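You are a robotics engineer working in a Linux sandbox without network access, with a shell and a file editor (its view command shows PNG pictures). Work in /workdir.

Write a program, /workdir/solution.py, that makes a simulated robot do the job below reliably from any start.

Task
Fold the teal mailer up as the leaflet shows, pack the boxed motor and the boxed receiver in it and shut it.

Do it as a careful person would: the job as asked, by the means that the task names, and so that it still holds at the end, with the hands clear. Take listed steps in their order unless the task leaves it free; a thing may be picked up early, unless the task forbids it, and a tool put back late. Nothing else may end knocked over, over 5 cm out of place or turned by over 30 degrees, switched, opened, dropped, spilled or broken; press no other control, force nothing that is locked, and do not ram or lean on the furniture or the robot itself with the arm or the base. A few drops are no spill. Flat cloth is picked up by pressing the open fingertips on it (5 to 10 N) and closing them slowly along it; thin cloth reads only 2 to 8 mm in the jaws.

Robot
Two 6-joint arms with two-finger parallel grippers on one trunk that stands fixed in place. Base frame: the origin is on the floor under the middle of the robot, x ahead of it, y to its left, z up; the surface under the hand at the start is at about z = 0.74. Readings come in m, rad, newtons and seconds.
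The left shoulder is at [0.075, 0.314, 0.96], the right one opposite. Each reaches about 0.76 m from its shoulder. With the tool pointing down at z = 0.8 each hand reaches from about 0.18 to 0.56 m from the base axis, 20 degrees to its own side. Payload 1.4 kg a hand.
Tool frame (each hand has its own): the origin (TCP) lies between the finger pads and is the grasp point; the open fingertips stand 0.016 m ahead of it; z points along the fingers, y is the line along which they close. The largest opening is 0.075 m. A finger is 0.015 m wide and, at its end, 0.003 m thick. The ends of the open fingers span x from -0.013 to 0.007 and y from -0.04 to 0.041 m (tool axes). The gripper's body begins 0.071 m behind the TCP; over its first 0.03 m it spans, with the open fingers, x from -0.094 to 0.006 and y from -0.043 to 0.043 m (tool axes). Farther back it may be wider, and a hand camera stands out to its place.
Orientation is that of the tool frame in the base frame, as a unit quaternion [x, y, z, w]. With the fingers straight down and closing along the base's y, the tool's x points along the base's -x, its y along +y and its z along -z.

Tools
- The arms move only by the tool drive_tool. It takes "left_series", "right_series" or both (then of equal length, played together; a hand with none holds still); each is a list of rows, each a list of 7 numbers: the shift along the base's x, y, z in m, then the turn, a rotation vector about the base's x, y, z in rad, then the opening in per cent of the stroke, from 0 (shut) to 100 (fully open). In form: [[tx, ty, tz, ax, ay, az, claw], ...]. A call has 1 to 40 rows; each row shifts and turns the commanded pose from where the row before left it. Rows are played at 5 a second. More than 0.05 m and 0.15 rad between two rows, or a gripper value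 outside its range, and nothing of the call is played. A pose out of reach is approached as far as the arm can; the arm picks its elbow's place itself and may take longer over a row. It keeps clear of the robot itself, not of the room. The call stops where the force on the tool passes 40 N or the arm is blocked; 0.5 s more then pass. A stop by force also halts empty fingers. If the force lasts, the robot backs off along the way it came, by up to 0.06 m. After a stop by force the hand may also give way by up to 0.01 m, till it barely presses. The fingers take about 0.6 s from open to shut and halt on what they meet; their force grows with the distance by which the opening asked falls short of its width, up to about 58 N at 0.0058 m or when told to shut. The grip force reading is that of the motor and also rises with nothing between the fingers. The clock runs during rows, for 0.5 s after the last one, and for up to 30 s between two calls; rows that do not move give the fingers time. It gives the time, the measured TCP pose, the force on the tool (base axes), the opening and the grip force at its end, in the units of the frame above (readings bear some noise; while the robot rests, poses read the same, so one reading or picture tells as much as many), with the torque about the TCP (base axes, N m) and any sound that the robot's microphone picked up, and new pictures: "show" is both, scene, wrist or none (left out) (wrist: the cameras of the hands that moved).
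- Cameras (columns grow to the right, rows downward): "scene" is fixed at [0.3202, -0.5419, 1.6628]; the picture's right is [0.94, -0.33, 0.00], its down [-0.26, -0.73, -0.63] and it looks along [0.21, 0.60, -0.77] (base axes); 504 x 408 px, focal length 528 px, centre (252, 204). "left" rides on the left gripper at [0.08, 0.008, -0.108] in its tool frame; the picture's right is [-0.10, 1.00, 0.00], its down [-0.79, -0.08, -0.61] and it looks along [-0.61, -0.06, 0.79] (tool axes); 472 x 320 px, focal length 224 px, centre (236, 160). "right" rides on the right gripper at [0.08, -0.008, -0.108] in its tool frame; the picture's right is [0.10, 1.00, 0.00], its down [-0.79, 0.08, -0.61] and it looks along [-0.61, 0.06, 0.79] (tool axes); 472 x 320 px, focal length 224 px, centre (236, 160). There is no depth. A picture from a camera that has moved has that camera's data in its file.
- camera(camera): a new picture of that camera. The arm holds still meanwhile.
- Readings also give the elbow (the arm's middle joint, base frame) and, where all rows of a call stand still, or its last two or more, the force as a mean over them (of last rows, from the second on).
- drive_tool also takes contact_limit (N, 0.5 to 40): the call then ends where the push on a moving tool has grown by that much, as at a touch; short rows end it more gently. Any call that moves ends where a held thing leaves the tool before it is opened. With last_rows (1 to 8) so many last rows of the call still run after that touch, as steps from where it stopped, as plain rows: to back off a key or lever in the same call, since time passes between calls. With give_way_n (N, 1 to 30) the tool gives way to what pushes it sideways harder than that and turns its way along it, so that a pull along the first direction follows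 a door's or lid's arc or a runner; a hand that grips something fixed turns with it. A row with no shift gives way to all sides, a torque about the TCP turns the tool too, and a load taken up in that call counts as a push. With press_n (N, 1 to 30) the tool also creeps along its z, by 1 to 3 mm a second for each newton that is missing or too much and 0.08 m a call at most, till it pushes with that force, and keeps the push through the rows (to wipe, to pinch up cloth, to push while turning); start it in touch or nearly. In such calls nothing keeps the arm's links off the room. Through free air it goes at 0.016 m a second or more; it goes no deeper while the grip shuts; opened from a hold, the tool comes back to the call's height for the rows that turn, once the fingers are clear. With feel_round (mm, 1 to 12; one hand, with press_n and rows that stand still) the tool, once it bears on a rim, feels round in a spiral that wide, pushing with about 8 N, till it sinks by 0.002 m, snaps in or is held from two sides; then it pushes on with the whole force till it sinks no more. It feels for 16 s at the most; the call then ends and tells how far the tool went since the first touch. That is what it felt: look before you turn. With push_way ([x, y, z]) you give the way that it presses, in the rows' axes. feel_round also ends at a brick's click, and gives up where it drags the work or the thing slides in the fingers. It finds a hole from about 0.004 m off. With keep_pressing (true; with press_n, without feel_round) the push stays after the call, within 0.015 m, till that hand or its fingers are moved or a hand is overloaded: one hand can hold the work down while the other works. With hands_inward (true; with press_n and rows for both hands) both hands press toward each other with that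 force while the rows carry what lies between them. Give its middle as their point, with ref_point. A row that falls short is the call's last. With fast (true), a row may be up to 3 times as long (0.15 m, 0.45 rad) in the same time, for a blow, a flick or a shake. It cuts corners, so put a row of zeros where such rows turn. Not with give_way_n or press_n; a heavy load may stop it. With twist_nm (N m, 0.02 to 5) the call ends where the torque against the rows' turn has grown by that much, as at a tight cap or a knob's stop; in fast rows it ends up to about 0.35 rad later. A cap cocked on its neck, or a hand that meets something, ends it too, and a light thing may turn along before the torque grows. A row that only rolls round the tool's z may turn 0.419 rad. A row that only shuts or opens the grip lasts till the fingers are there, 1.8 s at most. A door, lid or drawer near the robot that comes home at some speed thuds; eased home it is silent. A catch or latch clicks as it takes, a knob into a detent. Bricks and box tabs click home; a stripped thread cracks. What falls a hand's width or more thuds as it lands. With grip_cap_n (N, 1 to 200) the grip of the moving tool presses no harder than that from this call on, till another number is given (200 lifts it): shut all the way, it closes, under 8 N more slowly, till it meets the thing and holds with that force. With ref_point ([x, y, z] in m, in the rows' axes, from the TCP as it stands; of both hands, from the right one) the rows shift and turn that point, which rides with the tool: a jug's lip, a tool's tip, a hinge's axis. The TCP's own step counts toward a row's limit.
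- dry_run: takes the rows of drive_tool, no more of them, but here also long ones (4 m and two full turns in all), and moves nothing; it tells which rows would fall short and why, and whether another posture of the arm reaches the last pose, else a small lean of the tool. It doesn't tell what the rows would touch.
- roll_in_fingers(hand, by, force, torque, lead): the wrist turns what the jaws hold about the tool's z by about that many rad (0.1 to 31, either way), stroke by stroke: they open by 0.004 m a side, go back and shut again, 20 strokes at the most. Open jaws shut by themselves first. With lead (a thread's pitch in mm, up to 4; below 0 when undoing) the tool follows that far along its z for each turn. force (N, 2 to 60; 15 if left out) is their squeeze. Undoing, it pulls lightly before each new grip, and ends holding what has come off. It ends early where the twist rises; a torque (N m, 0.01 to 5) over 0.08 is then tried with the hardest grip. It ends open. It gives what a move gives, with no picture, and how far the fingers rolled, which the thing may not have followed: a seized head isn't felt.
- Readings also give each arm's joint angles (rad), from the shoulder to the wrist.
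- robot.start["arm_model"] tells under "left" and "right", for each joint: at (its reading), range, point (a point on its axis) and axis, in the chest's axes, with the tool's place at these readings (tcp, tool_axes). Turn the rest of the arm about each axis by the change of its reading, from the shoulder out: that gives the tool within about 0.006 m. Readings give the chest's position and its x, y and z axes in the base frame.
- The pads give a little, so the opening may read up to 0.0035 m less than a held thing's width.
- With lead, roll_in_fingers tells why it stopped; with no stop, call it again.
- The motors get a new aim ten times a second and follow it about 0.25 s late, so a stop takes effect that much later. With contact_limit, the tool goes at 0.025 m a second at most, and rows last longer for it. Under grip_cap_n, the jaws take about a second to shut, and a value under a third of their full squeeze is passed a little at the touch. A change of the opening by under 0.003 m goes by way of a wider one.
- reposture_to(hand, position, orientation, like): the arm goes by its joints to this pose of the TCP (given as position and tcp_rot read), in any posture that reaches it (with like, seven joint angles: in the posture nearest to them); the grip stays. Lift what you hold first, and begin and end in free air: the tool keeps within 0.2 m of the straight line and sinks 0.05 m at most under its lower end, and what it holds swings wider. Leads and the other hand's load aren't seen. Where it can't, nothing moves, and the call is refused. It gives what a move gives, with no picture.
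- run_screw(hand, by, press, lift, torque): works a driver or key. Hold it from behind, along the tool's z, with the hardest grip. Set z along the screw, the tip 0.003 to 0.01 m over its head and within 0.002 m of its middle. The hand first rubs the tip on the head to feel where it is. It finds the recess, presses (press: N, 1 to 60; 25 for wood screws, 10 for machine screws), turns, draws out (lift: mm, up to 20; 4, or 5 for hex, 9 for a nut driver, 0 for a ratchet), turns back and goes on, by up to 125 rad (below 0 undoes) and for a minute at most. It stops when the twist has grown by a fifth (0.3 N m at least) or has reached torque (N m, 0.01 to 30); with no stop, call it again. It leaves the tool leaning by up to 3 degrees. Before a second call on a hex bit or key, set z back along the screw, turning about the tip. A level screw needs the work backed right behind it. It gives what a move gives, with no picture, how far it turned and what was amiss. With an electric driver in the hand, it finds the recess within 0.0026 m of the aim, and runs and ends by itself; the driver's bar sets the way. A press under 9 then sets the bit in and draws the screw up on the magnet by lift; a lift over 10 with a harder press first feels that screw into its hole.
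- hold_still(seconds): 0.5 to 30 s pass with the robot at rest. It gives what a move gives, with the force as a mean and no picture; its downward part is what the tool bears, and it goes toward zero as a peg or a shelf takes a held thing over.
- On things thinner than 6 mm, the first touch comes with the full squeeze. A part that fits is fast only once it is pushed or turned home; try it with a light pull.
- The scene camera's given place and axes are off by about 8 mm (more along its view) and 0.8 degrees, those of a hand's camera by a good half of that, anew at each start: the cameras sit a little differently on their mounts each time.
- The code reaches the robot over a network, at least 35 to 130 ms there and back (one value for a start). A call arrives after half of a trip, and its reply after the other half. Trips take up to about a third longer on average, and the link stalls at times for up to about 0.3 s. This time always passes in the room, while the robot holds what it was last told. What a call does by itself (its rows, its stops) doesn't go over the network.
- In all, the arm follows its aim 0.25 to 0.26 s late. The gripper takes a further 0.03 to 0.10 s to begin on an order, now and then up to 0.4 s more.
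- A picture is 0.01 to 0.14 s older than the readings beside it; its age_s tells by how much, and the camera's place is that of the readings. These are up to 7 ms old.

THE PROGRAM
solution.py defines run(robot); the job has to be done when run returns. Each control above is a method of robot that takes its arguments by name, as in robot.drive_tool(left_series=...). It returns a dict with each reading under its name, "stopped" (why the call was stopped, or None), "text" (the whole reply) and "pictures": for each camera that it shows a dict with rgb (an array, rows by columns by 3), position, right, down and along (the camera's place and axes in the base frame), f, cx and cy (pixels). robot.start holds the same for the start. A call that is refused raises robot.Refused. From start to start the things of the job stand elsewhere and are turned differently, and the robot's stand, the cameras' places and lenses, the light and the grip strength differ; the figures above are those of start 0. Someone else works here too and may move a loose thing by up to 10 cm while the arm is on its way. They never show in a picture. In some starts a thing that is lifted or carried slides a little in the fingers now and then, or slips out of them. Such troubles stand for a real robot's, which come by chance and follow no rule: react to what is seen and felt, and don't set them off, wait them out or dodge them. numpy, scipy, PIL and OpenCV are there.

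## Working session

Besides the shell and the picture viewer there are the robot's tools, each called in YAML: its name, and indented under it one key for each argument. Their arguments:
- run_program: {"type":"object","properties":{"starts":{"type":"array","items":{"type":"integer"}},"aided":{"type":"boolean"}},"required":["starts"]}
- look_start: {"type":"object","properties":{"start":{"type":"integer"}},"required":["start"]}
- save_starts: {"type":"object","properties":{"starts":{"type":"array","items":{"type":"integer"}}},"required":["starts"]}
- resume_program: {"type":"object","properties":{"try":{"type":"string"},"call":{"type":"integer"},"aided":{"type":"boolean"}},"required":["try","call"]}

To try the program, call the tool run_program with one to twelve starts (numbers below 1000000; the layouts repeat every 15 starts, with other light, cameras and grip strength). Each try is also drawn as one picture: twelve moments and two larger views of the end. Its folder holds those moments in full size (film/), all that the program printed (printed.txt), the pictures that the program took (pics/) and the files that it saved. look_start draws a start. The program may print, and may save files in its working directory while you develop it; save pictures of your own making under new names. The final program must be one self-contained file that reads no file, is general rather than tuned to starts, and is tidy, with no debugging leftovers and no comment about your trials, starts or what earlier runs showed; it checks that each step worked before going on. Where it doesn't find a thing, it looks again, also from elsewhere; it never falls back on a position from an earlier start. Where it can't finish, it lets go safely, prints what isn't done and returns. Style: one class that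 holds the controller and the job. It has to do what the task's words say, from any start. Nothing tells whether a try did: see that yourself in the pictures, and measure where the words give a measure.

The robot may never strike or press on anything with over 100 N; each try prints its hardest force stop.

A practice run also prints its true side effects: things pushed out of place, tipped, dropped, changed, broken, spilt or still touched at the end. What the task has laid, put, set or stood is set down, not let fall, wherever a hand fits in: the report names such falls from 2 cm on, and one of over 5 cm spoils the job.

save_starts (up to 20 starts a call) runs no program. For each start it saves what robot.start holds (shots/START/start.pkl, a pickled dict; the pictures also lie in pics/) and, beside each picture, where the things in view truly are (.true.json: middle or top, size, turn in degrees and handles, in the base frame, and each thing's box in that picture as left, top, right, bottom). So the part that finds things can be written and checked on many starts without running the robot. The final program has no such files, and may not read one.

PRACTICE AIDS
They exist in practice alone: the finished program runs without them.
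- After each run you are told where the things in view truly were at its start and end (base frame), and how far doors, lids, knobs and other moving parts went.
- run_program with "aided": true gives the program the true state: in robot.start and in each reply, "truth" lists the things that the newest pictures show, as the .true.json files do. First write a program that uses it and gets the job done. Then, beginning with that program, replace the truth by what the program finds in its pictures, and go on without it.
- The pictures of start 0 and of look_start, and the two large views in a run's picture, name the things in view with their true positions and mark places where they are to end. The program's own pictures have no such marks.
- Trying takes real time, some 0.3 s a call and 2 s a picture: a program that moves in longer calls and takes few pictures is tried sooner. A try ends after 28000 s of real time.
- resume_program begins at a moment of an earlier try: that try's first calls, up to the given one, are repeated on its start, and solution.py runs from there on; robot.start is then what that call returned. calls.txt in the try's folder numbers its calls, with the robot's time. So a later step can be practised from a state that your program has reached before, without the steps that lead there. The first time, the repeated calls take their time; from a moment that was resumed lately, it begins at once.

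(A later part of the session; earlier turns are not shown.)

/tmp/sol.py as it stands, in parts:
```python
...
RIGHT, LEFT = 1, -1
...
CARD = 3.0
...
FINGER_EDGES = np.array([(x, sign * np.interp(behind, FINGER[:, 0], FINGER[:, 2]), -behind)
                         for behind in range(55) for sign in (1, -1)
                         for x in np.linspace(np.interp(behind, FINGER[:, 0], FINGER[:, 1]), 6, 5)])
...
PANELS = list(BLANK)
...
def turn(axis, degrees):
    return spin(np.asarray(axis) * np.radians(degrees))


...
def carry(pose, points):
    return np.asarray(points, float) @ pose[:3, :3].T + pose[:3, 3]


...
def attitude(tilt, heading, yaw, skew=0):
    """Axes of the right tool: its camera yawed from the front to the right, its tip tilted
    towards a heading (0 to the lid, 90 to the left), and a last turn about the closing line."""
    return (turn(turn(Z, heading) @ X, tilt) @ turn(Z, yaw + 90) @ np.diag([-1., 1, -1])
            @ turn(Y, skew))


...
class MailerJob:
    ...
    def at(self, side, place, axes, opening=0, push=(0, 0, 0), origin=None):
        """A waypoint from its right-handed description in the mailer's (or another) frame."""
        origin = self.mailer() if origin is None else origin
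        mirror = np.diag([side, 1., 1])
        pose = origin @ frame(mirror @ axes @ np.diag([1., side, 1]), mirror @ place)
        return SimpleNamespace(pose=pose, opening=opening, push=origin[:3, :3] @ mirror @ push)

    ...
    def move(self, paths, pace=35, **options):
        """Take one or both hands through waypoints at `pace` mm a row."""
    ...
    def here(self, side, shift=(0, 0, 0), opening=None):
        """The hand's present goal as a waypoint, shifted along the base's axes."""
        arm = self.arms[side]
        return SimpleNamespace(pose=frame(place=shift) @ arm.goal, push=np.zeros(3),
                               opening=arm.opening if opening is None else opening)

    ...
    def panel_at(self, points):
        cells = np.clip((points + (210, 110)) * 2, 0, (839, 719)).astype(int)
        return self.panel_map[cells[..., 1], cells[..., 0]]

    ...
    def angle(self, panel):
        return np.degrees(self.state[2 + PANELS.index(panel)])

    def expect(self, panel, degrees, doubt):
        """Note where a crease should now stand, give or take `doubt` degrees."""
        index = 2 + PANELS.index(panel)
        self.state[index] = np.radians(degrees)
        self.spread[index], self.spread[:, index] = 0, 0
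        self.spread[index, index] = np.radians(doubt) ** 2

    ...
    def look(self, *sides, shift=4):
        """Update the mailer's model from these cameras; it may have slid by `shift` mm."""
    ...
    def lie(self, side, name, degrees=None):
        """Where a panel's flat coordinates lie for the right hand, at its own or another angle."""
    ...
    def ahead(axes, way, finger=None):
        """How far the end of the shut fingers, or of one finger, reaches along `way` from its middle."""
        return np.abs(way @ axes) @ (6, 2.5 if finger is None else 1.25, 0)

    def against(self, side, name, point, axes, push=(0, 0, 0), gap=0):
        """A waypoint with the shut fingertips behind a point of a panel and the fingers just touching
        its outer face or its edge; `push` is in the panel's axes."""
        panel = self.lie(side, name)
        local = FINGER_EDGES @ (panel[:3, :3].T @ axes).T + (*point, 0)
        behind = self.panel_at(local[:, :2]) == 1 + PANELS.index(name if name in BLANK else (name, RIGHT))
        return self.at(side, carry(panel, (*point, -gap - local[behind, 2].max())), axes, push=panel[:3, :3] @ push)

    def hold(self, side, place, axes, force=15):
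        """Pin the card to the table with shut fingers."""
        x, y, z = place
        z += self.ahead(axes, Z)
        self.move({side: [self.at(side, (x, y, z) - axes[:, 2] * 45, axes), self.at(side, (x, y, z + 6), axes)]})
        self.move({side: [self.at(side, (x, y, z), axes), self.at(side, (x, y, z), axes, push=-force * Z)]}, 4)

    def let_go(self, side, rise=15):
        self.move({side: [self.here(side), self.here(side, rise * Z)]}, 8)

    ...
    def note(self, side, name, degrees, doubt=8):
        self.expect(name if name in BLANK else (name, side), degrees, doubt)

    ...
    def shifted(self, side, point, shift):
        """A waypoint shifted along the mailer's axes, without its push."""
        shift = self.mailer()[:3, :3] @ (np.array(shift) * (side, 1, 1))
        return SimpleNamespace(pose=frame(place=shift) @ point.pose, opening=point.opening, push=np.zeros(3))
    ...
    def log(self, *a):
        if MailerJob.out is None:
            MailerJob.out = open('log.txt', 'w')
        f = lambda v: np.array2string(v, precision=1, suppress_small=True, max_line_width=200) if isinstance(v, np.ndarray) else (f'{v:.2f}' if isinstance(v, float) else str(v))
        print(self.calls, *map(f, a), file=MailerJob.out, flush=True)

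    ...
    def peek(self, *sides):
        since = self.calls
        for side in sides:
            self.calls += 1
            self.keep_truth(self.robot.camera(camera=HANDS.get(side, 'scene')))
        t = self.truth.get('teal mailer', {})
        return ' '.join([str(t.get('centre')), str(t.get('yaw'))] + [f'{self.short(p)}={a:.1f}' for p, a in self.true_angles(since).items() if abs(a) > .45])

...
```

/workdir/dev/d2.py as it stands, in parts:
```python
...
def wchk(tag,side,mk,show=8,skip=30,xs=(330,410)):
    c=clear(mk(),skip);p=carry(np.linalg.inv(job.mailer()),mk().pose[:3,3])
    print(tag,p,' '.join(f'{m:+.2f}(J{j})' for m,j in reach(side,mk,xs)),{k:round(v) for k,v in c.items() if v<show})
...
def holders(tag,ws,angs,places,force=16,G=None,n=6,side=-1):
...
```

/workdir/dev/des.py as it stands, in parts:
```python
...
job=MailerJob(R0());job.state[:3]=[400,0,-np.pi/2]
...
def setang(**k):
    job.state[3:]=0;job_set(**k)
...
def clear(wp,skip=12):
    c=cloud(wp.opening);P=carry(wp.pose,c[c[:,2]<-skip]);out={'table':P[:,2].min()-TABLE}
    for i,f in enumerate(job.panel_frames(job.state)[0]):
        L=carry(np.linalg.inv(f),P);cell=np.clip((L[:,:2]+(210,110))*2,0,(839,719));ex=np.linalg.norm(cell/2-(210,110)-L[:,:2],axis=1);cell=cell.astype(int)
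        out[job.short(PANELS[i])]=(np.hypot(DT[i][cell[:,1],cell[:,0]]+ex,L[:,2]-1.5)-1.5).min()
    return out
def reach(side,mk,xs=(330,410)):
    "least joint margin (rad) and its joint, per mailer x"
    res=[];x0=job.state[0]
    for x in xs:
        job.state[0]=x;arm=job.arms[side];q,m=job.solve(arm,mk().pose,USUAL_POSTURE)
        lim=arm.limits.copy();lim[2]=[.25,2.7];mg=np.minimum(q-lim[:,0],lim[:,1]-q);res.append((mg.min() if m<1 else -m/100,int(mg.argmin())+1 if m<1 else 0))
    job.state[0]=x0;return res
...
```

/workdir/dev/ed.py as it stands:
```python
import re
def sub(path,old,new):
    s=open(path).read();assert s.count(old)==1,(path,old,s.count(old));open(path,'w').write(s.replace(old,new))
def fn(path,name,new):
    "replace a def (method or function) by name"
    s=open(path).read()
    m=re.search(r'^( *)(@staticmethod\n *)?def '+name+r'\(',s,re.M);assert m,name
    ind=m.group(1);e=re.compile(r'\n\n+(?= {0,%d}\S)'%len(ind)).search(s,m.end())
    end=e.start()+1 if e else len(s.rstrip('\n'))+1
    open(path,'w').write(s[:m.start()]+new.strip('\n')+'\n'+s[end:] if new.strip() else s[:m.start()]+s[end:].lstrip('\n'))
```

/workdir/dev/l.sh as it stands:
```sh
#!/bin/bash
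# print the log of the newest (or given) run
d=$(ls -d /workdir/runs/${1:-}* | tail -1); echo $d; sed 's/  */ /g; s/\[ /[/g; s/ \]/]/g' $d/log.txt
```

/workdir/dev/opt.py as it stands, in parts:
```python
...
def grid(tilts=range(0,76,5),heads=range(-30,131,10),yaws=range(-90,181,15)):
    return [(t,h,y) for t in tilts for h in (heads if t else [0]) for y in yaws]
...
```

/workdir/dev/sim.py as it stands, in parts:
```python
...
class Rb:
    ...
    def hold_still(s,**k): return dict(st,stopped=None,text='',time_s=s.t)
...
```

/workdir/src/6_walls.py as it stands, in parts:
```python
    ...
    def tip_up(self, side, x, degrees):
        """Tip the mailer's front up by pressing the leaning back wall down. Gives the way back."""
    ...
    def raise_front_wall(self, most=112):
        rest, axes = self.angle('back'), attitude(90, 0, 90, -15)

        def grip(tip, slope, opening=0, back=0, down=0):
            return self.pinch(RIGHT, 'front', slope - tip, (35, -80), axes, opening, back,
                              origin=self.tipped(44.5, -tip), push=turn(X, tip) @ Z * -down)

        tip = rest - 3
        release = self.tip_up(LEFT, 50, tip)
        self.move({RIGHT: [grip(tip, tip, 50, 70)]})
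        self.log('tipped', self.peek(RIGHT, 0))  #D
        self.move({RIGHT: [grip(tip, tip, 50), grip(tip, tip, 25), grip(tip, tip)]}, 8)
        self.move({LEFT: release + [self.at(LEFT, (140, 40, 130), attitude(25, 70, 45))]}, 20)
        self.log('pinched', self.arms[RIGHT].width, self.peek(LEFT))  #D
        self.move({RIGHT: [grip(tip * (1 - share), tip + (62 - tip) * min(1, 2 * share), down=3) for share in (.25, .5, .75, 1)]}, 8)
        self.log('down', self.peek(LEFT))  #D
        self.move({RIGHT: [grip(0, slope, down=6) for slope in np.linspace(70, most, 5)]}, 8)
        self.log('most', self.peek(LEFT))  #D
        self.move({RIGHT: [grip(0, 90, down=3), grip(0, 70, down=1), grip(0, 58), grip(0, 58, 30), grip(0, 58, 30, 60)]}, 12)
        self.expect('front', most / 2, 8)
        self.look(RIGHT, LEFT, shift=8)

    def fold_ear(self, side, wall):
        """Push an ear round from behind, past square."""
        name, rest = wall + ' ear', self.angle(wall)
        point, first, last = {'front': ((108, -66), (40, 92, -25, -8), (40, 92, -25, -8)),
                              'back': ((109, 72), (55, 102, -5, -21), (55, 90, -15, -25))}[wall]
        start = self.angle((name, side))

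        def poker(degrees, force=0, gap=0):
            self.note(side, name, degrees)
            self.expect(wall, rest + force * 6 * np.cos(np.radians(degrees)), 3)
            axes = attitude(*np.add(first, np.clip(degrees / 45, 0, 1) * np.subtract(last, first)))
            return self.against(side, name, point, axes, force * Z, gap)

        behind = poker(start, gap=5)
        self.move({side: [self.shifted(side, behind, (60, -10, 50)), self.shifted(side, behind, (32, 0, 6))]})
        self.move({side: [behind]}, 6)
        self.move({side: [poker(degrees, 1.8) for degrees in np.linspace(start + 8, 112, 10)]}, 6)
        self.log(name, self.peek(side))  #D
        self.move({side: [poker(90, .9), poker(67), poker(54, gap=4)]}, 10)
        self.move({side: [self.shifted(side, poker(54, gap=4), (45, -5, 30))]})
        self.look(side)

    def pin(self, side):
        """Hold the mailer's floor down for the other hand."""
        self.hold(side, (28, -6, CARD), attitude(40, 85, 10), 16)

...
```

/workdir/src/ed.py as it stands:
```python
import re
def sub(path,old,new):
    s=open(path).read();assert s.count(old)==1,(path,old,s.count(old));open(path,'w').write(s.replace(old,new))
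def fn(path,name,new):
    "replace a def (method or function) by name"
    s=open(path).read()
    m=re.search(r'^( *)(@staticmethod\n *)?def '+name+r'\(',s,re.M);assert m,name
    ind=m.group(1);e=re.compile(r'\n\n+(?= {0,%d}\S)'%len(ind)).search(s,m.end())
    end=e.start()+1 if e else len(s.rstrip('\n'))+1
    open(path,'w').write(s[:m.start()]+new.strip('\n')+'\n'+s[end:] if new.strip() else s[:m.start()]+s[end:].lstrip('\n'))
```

resume_program:
  try: "runs/065_start11"
  call: 143
  aided: true

```text
start 11: the program ran to its end; ended at 328 s after 55 calls; force stops 0; side effects: mb box is still touched; picture: runs/067_start11/film.png
truly, at the start (base frame, m): teal mailer middle [0.485, -0.05, 0.741], turned -88.0 degrees; boxed motor middle [0.521, 0.229, 0.75], turned -107.0 degrees; teal mailer inside top [0.489, -0.05, 0.743], turned -88.0 degrees; boxed receiver middle [0.601, -0.247, 0.748], turned -136.0 degrees; stubby aerial middle [0.418, 0.51, 0.761], turned -90.0 degrees; pink drone battery middle [0.42, 0.42, 0.753], turned -93.0 degrees; red thumb nut middle [0.416, -0.503, 0.747], turned -90.0 degrees; red thumb nut middle [0.416, -0.555, 0.747], turned -90.0 degrees; purple thumb nut middle [0.418, 0.563, 0.748], turned -90.0 degrees; guard post middle [0.49, -0.515, 0.784], turned -90.0 degrees; guard post middle [0.49, -0.56, 0.784], turned -90.0 degrees; brass spacer block middle [0.416, -0.635, 0.746], turned -87.0 degrees; guard post middle [0.49, -0.605, 0.784], turned -90.0 degrees; yellow push-on propeller middle [0.548, 0.408, 0.748], turned -39.0 degrees; red push-on propeller middle [0.548, 0.533, 0.748], turned -70.0 degrees; top plate middle [0.418, 0.725, 0.746], turned -88.0 degrees
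truly, at the end (base frame, m): teal mailer middle [0.405, -0.009, 0.741], turned -89.0 degrees; boxed motor middle [0.521, 0.229, 0.75], turned -107.0 degrees; teal mailer inside top [0.409, -0.009, 0.743], turned -89.0 degrees; boxed receiver middle [0.601, -0.247, 0.748], turned -136.0 degrees; teal mailer right inner wall middle [0.406, -0.109, 0.805], turned to 73.7 degrees (shut 90.0, open 0.0); teal mailer front wall middle [0.339, -0.01, 0.76], turned to 42.2 degrees (shut 90.0, open 0.0); teal mailer left front ear middle [0.349, 0.082, 0.771], turned to 52.5 degrees (shut 90.0, open 0.0); teal mailer left outer wall middle [0.403, 0.103, 0.742], turned to 0.7 degrees (shut 90.0, open 0.0); teal mailer right wall top middle [0.407, -0.131, 0.787], turned to 26.6 degrees (shut 90.0, open 0.0); teal mailer back wall middle [0.472, -0.008, 0.759], turned to 36.5 degrees (shut 90.0, open 0.0); teal mailer left back ear middle [0.46, 0.082, 0.77], turned to 55.6 degrees (shut 90.0, open 0.0); teal mailer right outer wall middle [0.406, -0.112, 0.763], turned to 48.0 degrees (shut 90.0, open 0.0); teal mailer right front ear middle [0.352, -0.101, 0.771], turned to 54.0 degrees (shut 90.0, open 0.0); teal mailer right back ear middle [0.463, -0.099, 0.77], turned to 53.7 degrees (shut 90.0, open 0.0); teal mailer left wall top middle [0.403, 0.135, 0.742], turned to -0.0 degrees (shut 90.0, open 0.0); teal mailer right lid wing middle [0.527, -0.1, 0.805], turned to 0.0 degrees (shut 90.0, open 0.0)
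truly, parts that move: teal mailer right inner wall turns from 90 (shut) to 0 (open) degrees: -0 at the start, -0 to 127.2 on the way, 73.7 at the end; teal mailer left inner wall turns from 90 (shut) to 0 (open) degrees: -0 at the start, -0 to -0 on the way, -0 at the end; teal mailer right wall top turns from 90 (shut) to 0 (open) degrees: 0.4 at the start, -0.9 to 93.4 on the way, 26.6 at the end; teal mailer left wall top turns from 90 (shut) to 0 (open) degrees: -0 at the start, -0 to -0 on the way, -0 at the end; teal mailer right front ear turns from 90 (shut) to 0 (open) degrees: 52.6 at the start, 52.5 to 92.3 on the way, 54 at the end; teal mailer left front ear turns from 90 (shut) to 0 (open) degrees: 52.6 at the start, 52.5 to 52.6 on the way, 52.5 at the end; teal mailer right outer wall turns from 90 (shut) to 0 (open) degrees: 0.3 at the start, -0.2 to 92.4 on the way, 48 at the end; teal mailer left outer wall turns from 90 (shut) to 0 (open) degrees: 0.3 at the start, 0.3 to 0.8 on the way, 0.7 at the end
```

```bash
cd /workdir; dev/l.sh | sed 's/, 0.74[12]\]/]/; s/lid=7.. //; s/Lfe=[0-9.]* //; s/Lbe=[0-9.]*$//'
```

```text
/workdir/runs/067_start11
145 LOOK [1] 0.80/232 [407.2 -2.] -86.5 d [0.1 1.7] front=51 back=44 lid=8 Rfe=53(53) Rbe=53(51) Lfe=53(53) Lbe=58~6(56)
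150 under [0.422, -0.017, 0.773] -89.0 front=50.8 back=44.3 Rfe=52.6 Rbe=51.0 
152 released [0.422, -0.017, 0.773] -89.0 front=50.8 back=44.3 Rfe=52.6 Rbe=51.0 
154 lowered [0.41, -0.01, 0.759] -90.0 front=50.8 back=42.4 Rfe=52.6 Rbe=51.0 Ri=0.7 
157 pinned [0.405, -0.009] -90.0 front=50.8 back=42.6 Rfe=52.5 Rbe=51.0 Ro=4.5 Rt=2.1 Ri=1.8 Lbe=55.7 Lo=0.8
159 pinched [0.405, -0.009] -90.0 front=50.8 back=42.6 Rfe=52.5 Rbe=51.0 Ro=17.3 Rt=14.2 Ri=11.0 Lbe=55.6 Lo=0.8
161 top [0.405, -0.009] -90.0 front=50.8 back=42.6 Rfe=52.5 Rbe=51.0 Ro=23.5 Rt=51.0 Ri=12.5 Lbe=55.6 Lo=0.8
163 top [0.405, -0.009] -90.0 front=50.8 back=42.6 Rfe=52.5 Rbe=51.0 Rt=93.4 Ri=12.6 Lbe=55.6 Lo=0.8
166 pressed [0.405, -0.009] -89.0 front=50.8 back=42.6 Rfe=52.5 Rbe=51.0 Ri=61.7 Lbe=55.6 Lo=0.8
168 twisted [0.405, -0.009] -89.0 front=50.8 back=42.6 Rfe=52.5 Rbe=51.0 Rt=-0.9 Ri=92.0 Lbe=55.6 Lo=0.8
170 outer [0.405, -0.009] -89.0 front=48.0 back=42.4 Rfe=77.0 Rbe=76.0 Ro=73.4 Rt=21.3 Ri=15.0 Lbe=55.6 Lo=0.8
172 LOOK [1] 0.99/68 [406.1 4.7] -87.1 d [-1. 6.7] front=48(48) back=43(42) lid=7(7) Rfe=53(53) Rbe=53(54) Ro=33(34) Rt=24~8(24) Ri=40~8(40) Lfe=52(52) Lbe=56~6(56)
172 MARK twisted t=299
173 r [176.2 -1.9 48.2] e [0.4 -1.9 -2.3] F [-0.2 0.3 0.3] w49
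174 r [152.5 -5.1 46.8] e [-3.3 -5.1 -3.7] F [0.8 -0.5 0.8] w49
175 r [115.9 -5. 60.4] e [0.9 -5. -6.] F [-0.8 0.7 -0.3] w49
176 r [99.2 -1.9 57.] e [3.5 -5.4 -8.] F [-2. 1.3 -0.6] w49
177 80 [4.7 2.9 6.9] [0.405, -0.009] -89.0 front=47.8 back=42.5 Rfe=57.6 Rbe=55.7 Ro=49.6 Rt=40.9 Ri=56.8 Lbe=55.6 Lo=0.8
178 r [93.6 -0.4 53.] e [4.3 -5.2 -8.] F [-2.6 1.6 -0.4] w41
179 100 [4.9 4. 7.6] [0.405, -0.009] -89.0 front=47.2 back=42.3 Rfe=64.2 Rbe=62.7 Ro=57.5 Rt=44.0 Ri=59.3 Lbe=55.6 Lo=0.8
180 r [89.8 2. 44.3] e [4.3 -3.1 -7.2] F [-1.7 0.4 -0.1] w36
181 r [92.3 2. 41.2] e [-0.1 2. 3.3] F [-1.2 0.5 -2.] w26
182 140 [0.405, -0.009] -89.0 front=45.0 back=41.7 Rfe=66.7 Rbe=65.8 Ro=61.3 Rt=59.4 Ri=79.3 Lbe=55.6 Lo=0.7
183 r [91.6 4. 39.4] e [-2.2 4. 6.1] F [0.1 -0.1 -0.1] w18
184 160 [0.405, -0.009] -89.0 front=39.4 back=39.4 Rfe=68.4 Rbe=68.4 Ro=65.0 Rt=48.1 Ri=107.5 Lbe=55.6 Lo=0.7
185 r [89.7 4.9 40.3] e [-7. 4.9 10.7] F [-0.3 1.1 -2.6] w14
186 180 [0.405, -0.009] -89.0 front=37.2 back=37.1 Rfe=74.4 Rbe=74.4 Ro=72.7 Rt=41.0 Ri=121.4 Lbe=55.6 Lo=0.7
187 r [90.2 4.7 40.1] e [-7.6 4.7 8.8] F [0.8 0.1 -0.7] w14
188 58 [0.405, -0.009] -89.0 front=36.8 back=36.8 Rfe=74.0 Rbe=74.0 Ro=72.2 Rt=42.2 Ri=120.7 Lbe=55.6 Lo=0.7
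189 r [82.6 3.7 41.2] e [-5.8 3.7 6.9] F [-1.3 0.7 -1.8] w10
190 75 [0.405, -0.009] -89.0 front=35.2 back=35.2 Rfe=82.7 Rbe=82.7 Ro=82.5 Rt=44.3 Ri=126.9 Lbe=55.6 Lo=0.7
191 r [77. 4.3 40.6] e [-1.6 4.3 6.2] F [-1.6 0.6 -2.1] w9
192 92 [0.405, -0.009] -89.0 front=35.0 back=34.9 Rfe=92.3 Rbe=92.3 Ro=92.4 Rt=51.0 Ri=126.2 Lbe=55.6 Lo=0.7
193 r [75.4 3.9 38.1] e [-4.4 3.9 3.6] F [-1.2 0.1 -1.2] w18
194 open [0.405, -0.009] -89.0 front=38.0 back=35.3 Rfe=89.1 Rbe=89.1 Ro=89.7 Rt=47.9 Ri=113.4 Lbe=55.6 Lo=0.7
195 r [82.4 -0.7 103.1] e [2.7 -0.7 -1.4] F [-0.2 -0.2 0.9] w40
197 free [0.405, -0.009] -89.0 front=42.2 back=36.5 Rfe=54.0 Rbe=53.7 Ro=48.0 Rt=26.6 Ri=73.7 Lbe=55.6 Lo=0.7
198 LOOK [1] 0.74/101 [404. 3.9] -87.1 d [-2.1 -0.8] front=42(42) back=36(36) lid=7 Rfe=54(54) Rbe=54(54) Ro=50(48) Rt=27~5(27) Ri=72~5(74) Lfe=53(52) Lbe=55~6(56)
198 MARK rolled t=328
```

```bash
cd /workdir
cd src; cat > 7_sides.py <<'E'
    # ---- Side walls ----

    def note_strip(self, side, *degrees):
        for name, value in zip(('outer', 'top', 'inner'), degrees):
            self.note(side, name, value, 8 if name == 'outer' else 4)

    def lift_strip(self, side):
        """Get the fingertips under a side strip while the mailer is tipped, and crease its outer wall."""
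        def poker(degrees, force=0, gap=0):
            self.note_strip(side, degrees, force * 3, force * 2)
            return self.against(side, 'inner', (185, -3), attitude(50, 90, 0, -20), force * Z, gap)

        under = self.at(side, (187, -3, 5), attitude(50, 90, 0, -20))
        self.move({side: [self.shifted(side, under, (70, 0, 40))]})
        self.move({-side: [self.at(-side, (40, 30, 120), attitude(22, 55, 70))]})
        release = self.tip_up(-side, 28, self.angle('back') - 5)
        self.move({side: [self.shifted(side, under, (30, 0, 3)), under]}, 12)
        self.log('under', self.peek(side))  #D
        self.move({-side: release}, 12)
        self.pin(-side)
        self.log('pinned', self.peek(-side))  #D
        self.move({side: [poker(degrees, 1.4) for degrees in range(12, 93, 10)]}, 8)
        self.log('raised', self.peek(-side))  #D
        self.move({side: [poker(70, .7), poker(48), poker(44, gap=10)]}, 14)
        self.note_strip(side, 46, 1, 1)

    def wrap_strip(self, side):
        """Lead the strip over the ears with one finger, the other backing the outer wall."""
        def finger(angles, normal=0, push=(0, 0, 0), gap=0):
            self.note_strip(side, *angles)
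            panel = self.lie(side, 'inner')
            tilt = np.interp(sum(angles), (90, 135, 160, 195, 220, 240, 270), (48, 50, 40, 31, 20, 8, -8))
            axes = attitude(tilt, 90, 0, np.interp(sum(angles), (100, 200), (-20, -28)))
            place = carry(panel, (185, 2, -gap - self.ahead(axes, panel[:3, 2], 1)))
            return self.at(side, place + turn(Y, tilt) @ X * 29, axes, 58, panel[:3, 2] * normal + push)

        start = finger([self.angle((name, side)) for name in ('outer', 'top', 'inner')], gap=5)
        self.move({side: [self.shifted(side, start, (35, 0, -5))]})
        self.move({side: [start]}, 10)
        for group in [[((60, 3, 2), 1), ((75, 4, 3), 1.3), ((89, 6, 5), 1.6), ((90, 16, 12), 2.6)],
                      [((90, 35, 11), 2.2), ((90, 55, 9), 1.8, -.5 * X), ((90, 75, 8), 1.5, -X)],
                      [((90, 95, 8), 1.5, -X), ((90, 105, 16), 2.8, -X)],
                      [((89, 105, 32), 2.6), ((89, 105, 48), 2.3)],
                      [((89, 90, 72), 4, 2 * Z), ((89, 75, 97), 6, 3 * Z), ((89, 68, 112), 8, 3 * Z)],
                      [((89, 75, 105), 6), ((89, 90, 90), 6, -5 * Z)],
                      [((89, 90, 90), 2, -2 * Z), ((89, 90, 90), 0, 0 * Z, 8)]]:
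            self.move({side: [finger(*step) for step in group]}, 5)
            self.log(group[-1][0], self.peek(-side))  #D
        self.move({side: [self.here(side, 65 * Z)]}, 12)

E
python3 - <<'E'
from ed import *
sub('6_walls.py',"""        self.expect('front', most / 2, 8)
        self.look(RIGHT, LEFT, shift=8)
""","""        self.expect('front', most / 2, 8)
        self.look(RIGHT, LEFT, shift=8)

    def crease_front_wall(self):
        \"\"\"Fold the front wall flat onto the floor, so that it springs back to upright.\"\"\"
        def poker(degrees, force=0, gap=0):
            self.expect('front', degrees, 8)
            return self.against(RIGHT, 'front', (50, -86), attitude(32, 15, 75, -12), force * Z, gap)

        behind = poker(self.angle('front'), gap=6)
        self.move({LEFT: [self.at(LEFT, (80, 10, 100), attitude(35, 85, 10))]})
        self.hold(LEFT, (35, 10, CARD), attitude(40, 88, 5, -10), 16)
        self.move({RIGHT: [self.shifted(RIGHT, behind, (15, -30, 40)), behind]}, 15)
        self.move({RIGHT: [poker(degrees, 2.6) for degrees in range(65, 126, 12)]}, 6)
        self.move({RIGHT: [poker(130, 2.6)]}, 6)
        self.let_go(LEFT, 20)
        self.move({LEFT: [self.at(LEFT, (130, 20, 120), attitude(35, 80, 20))]})
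        self.log('half', self.peek(LEFT))  #D
        self.move({RIGHT: [poker(degrees, 2.8) for degrees in (142, 154, 166, 174)] + [poker(174, 6)]}, 6)
        self.log('flat', self.peek(LEFT))  #D
        self.robot.hold_still(seconds=10)
        self.calls += 1  #D
        self.move({RIGHT: [poker(degrees, (degrees - 85) / 35) for degrees in range(160, 84, -15)]
                   + [poker(82, gap=6), self.shifted(RIGHT, poker(82, gap=6), (15, -15, 50))]}, 10)
        self.expect('front', 88, 8)
        self.look(RIGHT, LEFT, shift=8)
""")
E
cd ../dev; cat > f1.py <<'E'
from d2 import *
import itertools
def contact(name,point,A):
    panel=job.lie(1,name);local=FINGER_EDGES@(panel[:3,:3].T@A).T+(*point,0)
    b=job.panel_at(local[:,:2])==1+PANELS.index((name,1));k=np.argmax(np.where(b,local[:,2],-99))
    return abs(local[k,1])-44.5,local[k,0]-80,-FINGER_EDGES[k,2]
def row(name,sh,pt,g,es=(0,25,50,80,112)):
    out=[]
    for e in es:
        w=np.interp(e,(0,25,70,112),(88,94,90,86));setang(front=w,back=45,lid=8,**{sh:e});A=attitude(*g)
        mk=lambda:job.against(1,name,pt,A);c=clear(mk(),0);c.pop(sh);k=min(c,key=c.get)
        out.append('%d: u%d v%d s%d %s%d m%.2f'%(e,*contact(name,pt,A),k,c[k],min(reach(1,mk,(380,420)))[0]))
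    print(pt,g,' | '.join(out))
for g in [(40,92,-25,-8),(35,80,-25,-8),(40,80,0,-20),(40,90,-15,-15),(35,70,60,-10),(40,60,90,-10),(35,70,-30,0)]: row('front ear','Rfe',(108,-64),g)
# holder search for the wrap
W=[];A=[]
def finger(a):
    setang(front=88,back=45,lid=8,Rfe=90,Rbe=90,Ro=a[0],Rt=a[1],Ri=a[2]);panel=job.lie(1,'inner')
    tilt = np.interp(sum(a), (90, 135, 160, 195, 220, 240, 270), (48, 50, 40, 31, 20, 8, -8))
    axes = attitude(tilt, 90, 0, np.interp(sum(a), (100, 200), (-20, -28)))
    place = carry(panel, (185, 2, - job.ahead(axes, panel[:3, 2], 1)))
    return job.at(1, place + turn(Y, tilt) @ X * 29, axes, 58,panel[:3,2]*2)
S=[(46,1,1),(90,16,12),(90,55,9),(90,95,8),(89,105,32),(89,105,48),(89,75,97),(89,90,90)]
for a in S: wchk(str(a),1,lambda:finger(a),skip=4,xs=(380,420));W.append(finger(a))
import opt
G=opt.grid(range(0,43,7),range(45,136,15),range(-30,91,15));G=[g+(k,) for g in G for k in (0,-15,-28)]
base=dict(front=88,back=45,lid=8)
holders('2nd',W,[dict(base,Rfe=90,Rbe=90,Ro=90,Rt=90,Ri=90,Lfe=90,Lbe=90,Lo=90,Lt=90,Li=0)],[(10,0,6),(20,0,6),(20,-10,6)],G=G,n=5)
holders('1st',W,[dict(base,Rfe=54,Rbe=54,Lfe=90,Lbe=90,Lo=90,Lt=90,Li=0)],[(10,0,6),(20,0,6)],G=G,n=5)
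E
time python3 f1.py
```

```text
(108, -64) (40, 92, -25, -8) 0: u29 v39 s13 Ro19 m0.29 | 25: u26 v39 s7 Ro16 m0.40 | 50: u19 v34 s0 Ro16 m0.47 | 80: u22 v23 s0 Ro17 m0.52 | 112: u22 v25 s0 Ro18 m0.53
(108, -64) (35, 80, -25, -8) 0: u33 v39 s14 Ro20 m0.19 | 25: u28 v38 s7 Ro18 m0.29 | 50: u20 v34 s0 Ro17 m0.35 | 80: u21 v22 s0 Ro18 m0.40 | 112: u21 v25 s0 front18 m0.42
(108, -64) (40, 80, 0, -20) 0: u39 v36 s14 table18 m-0.04 | 25: u24 v30 s0 Ro15 m0.04 | 50: u23 v32 s0 Ro15 m0.10 | 80: u18 v22 s0 front14 m0.14 | 112: u19 v24 s0 front7 m0.16
(108, -64) (40, 90, -15, -15) 0: u35 v39 s15 table20 m0.15 | 25: u29 v38 s8 Ro17 m0.25 | 50: u21 v33 s0 Ro17 m0.31 | 80: u20 v22 s0 Ro18 m0.36 | 112: u21 v25 s0 front19 m0.38
(108, -64) (35, 70, 60, -10) 0: u44 v28 s16 table18 m0.07 | 25: u41 v31 s13 Ro15 m0.14 | 50: u24 v29 s0 Ro15 m0.20 | 80: u24 v27 s0 Ro16 m0.25 | 112: u43 v30 s14 front8 m0.28
(108, -64) (40, 60, 90, -10) 0: u16 v32 s0 Ro16 m-0.04 | 25: u25 v24 s0 Ro14 m0.02 | 50: u25 v25 s0 front14 m0.06 | 80: u25 v28 s0 front4 m0.10 | 112: u52 v13 s23 front5 m0.13
(108, -64) (35, 70, -30, 0) 0: u30 v38 s12 Ro19 m0.21 | 25: u27 v39 s7 Ro17 m0.31 | 50: u20 v34 s0 Ro17 m0.37 | 80: u21 v23 s0 Ro18 m0.42 | 112: u21 v25 s0 front18 m0.43
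(46, 1, 1) [174.5   2.   52.2] +0.33(J3) +0.51(J3) {'Ri': -1}
(90, 16, 12) [85.9  2.  78.5] +0.28(J3) +0.46(J3) {'Ri': 4}
(90, 55, 9) [66.8  2.  63.3] +0.28(J3) +0.46(J3) {'Ro': 6, 'Ri': 5}
(90, 95, 8) [63.1  2.  38.5] +0.31(J3) +0.48(J3) {'Ro': 5, 'Ri': 5}
(89, 105, 32) [76.2  2.  24.1] +0.41(J3) +0.57(J3) {'Ri': 4}
(89, 105, 48) [85.2  2.  21.6] +0.49(J3) +0.65(J3) {'Ri': 4}
(89, 75, 97) [97.3  2.  25.1] +0.59(J3) +0.74(J3) {'Ri': 3}
(89, 90, 90) [102.2   2.   24.5] +0.63(J3) +0.78(J3) {'Rfe': 6, 'Ri': 3}
2nd [10.  0.  6.] (28, 135, -15, -28) c0.6 m1.00 g16/41 | (14, 60, -15, 0) c0.6 m0.99 g15/40 | (14, 60, 0, 0) c0.7 m0.98 g11/29 | (14, 120, 0, -15) c0.7 m1.00 g10/30 | (14, 45, -15, 0) c0.7 m1.00 g10/32
2nd [20.  0.  6.] (14, 60, 0, 0) c0.7 m0.99 g20/38 | (14, 120, 0, -15) c0.7 m1.01 g19/39 | (14, 120, -15, -15) c0.5 m0.96 g18/37 | (14, 45, -15, 0) c0.5 m0.97 g18/43 | (14, 135, 0, -15) c1.0 m0.92 g16/31
2nd [ 20. -10.   6.] (7, 75, -15, 0) c0.6 m0.85 g17/30 | (14, 60, 0, 0) c0.7 m1.00 g15/37 | (14, 120, 0, -15) c0.7 m0.97 g13/38 | (7, 60, -15, 0) c0.5 m0.87 g12/27 | (14, 135, 0, -15) c1.0 m0.95 g12/30
1st [10.  0.  6.] (42, 75, 30, 0) c1.2 m0.67 g30/72 | (28, 120, 30, -28) c0.9 m0.68 g29/75 | (28, 120, 45, -28) c1.2 m0.69 g26/65 | (21, 105, 0, -15) c1.2 m0.90 g26/56 | (28, 135, 0, -28) c1.0 m0.93 g24/54
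1st [20.  0.  6.] (28, 90, 30, -15) c1.1 m0.65 g32/74 | (42, 75, 30, 0) c1.0 m0.65 g40/80 | (28, 135, 0, -28) c0.9 m0.90 g34/64 | (21, 90, 15, -15) c0.9 m0.73 g29/60 | (21, 60, 0, 0) c0.9 m0.88 g31/56
real	0m34.737s
user	0m33.168s
sys	0m1.107s
```

```bash
cd /workdir; wc -l src/*.py src/x/*.py dev/*.py
```

```text
   151 src/0_head.py
   189 src/1_arm.py
   297 src/2_see.py
   114 src/3_cal.py
    42 src/4_lay.py
    68 src/5_tools.py
   153 src/6_walls.py
    50 src/7_sides.py
     3 src/9_tail.py
   104 src/dev.py
    10 src/ed.py
    24 src/mk.py
     5 src/x/a.py
    18 src/x/b.py
    84 src/x/lib.py
    29 dev/a1.py
    65 dev/a2.py
    30 dev/a3.py
    36 dev/a4.py
    21 dev/a5.py
    15 dev/a6.py
    30 dev/a7.py
    15 dev/a8.py
     1 dev/arm.py
     7 dev/d1.py
    59 dev/d2.py
     8 dev/d3.py
    11 dev/d4.py
     8 dev/d5.py
     7 dev/d6.py
    44 dev/des.py
    19 dev/e1.py
    13 dev/e2.py
     9 dev/e3.py
    11 dev/e4.py
    13 dev/e5.py
    19 dev/e6.py
    14 dev/e7.py
    10 dev/ed.py
    29 dev/f1.py
    28 dev/kin.py
    32 dev/lib0.py
    73 dev/lib1.py
    18 dev/mont.py
     6 dev/o1.py
     7 dev/o2.py
    47 dev/opt.py
    42 dev/sim.py
    28 dev/t1.py
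    24 dev/util.py
    18 dev/v.py
  2158 total
```

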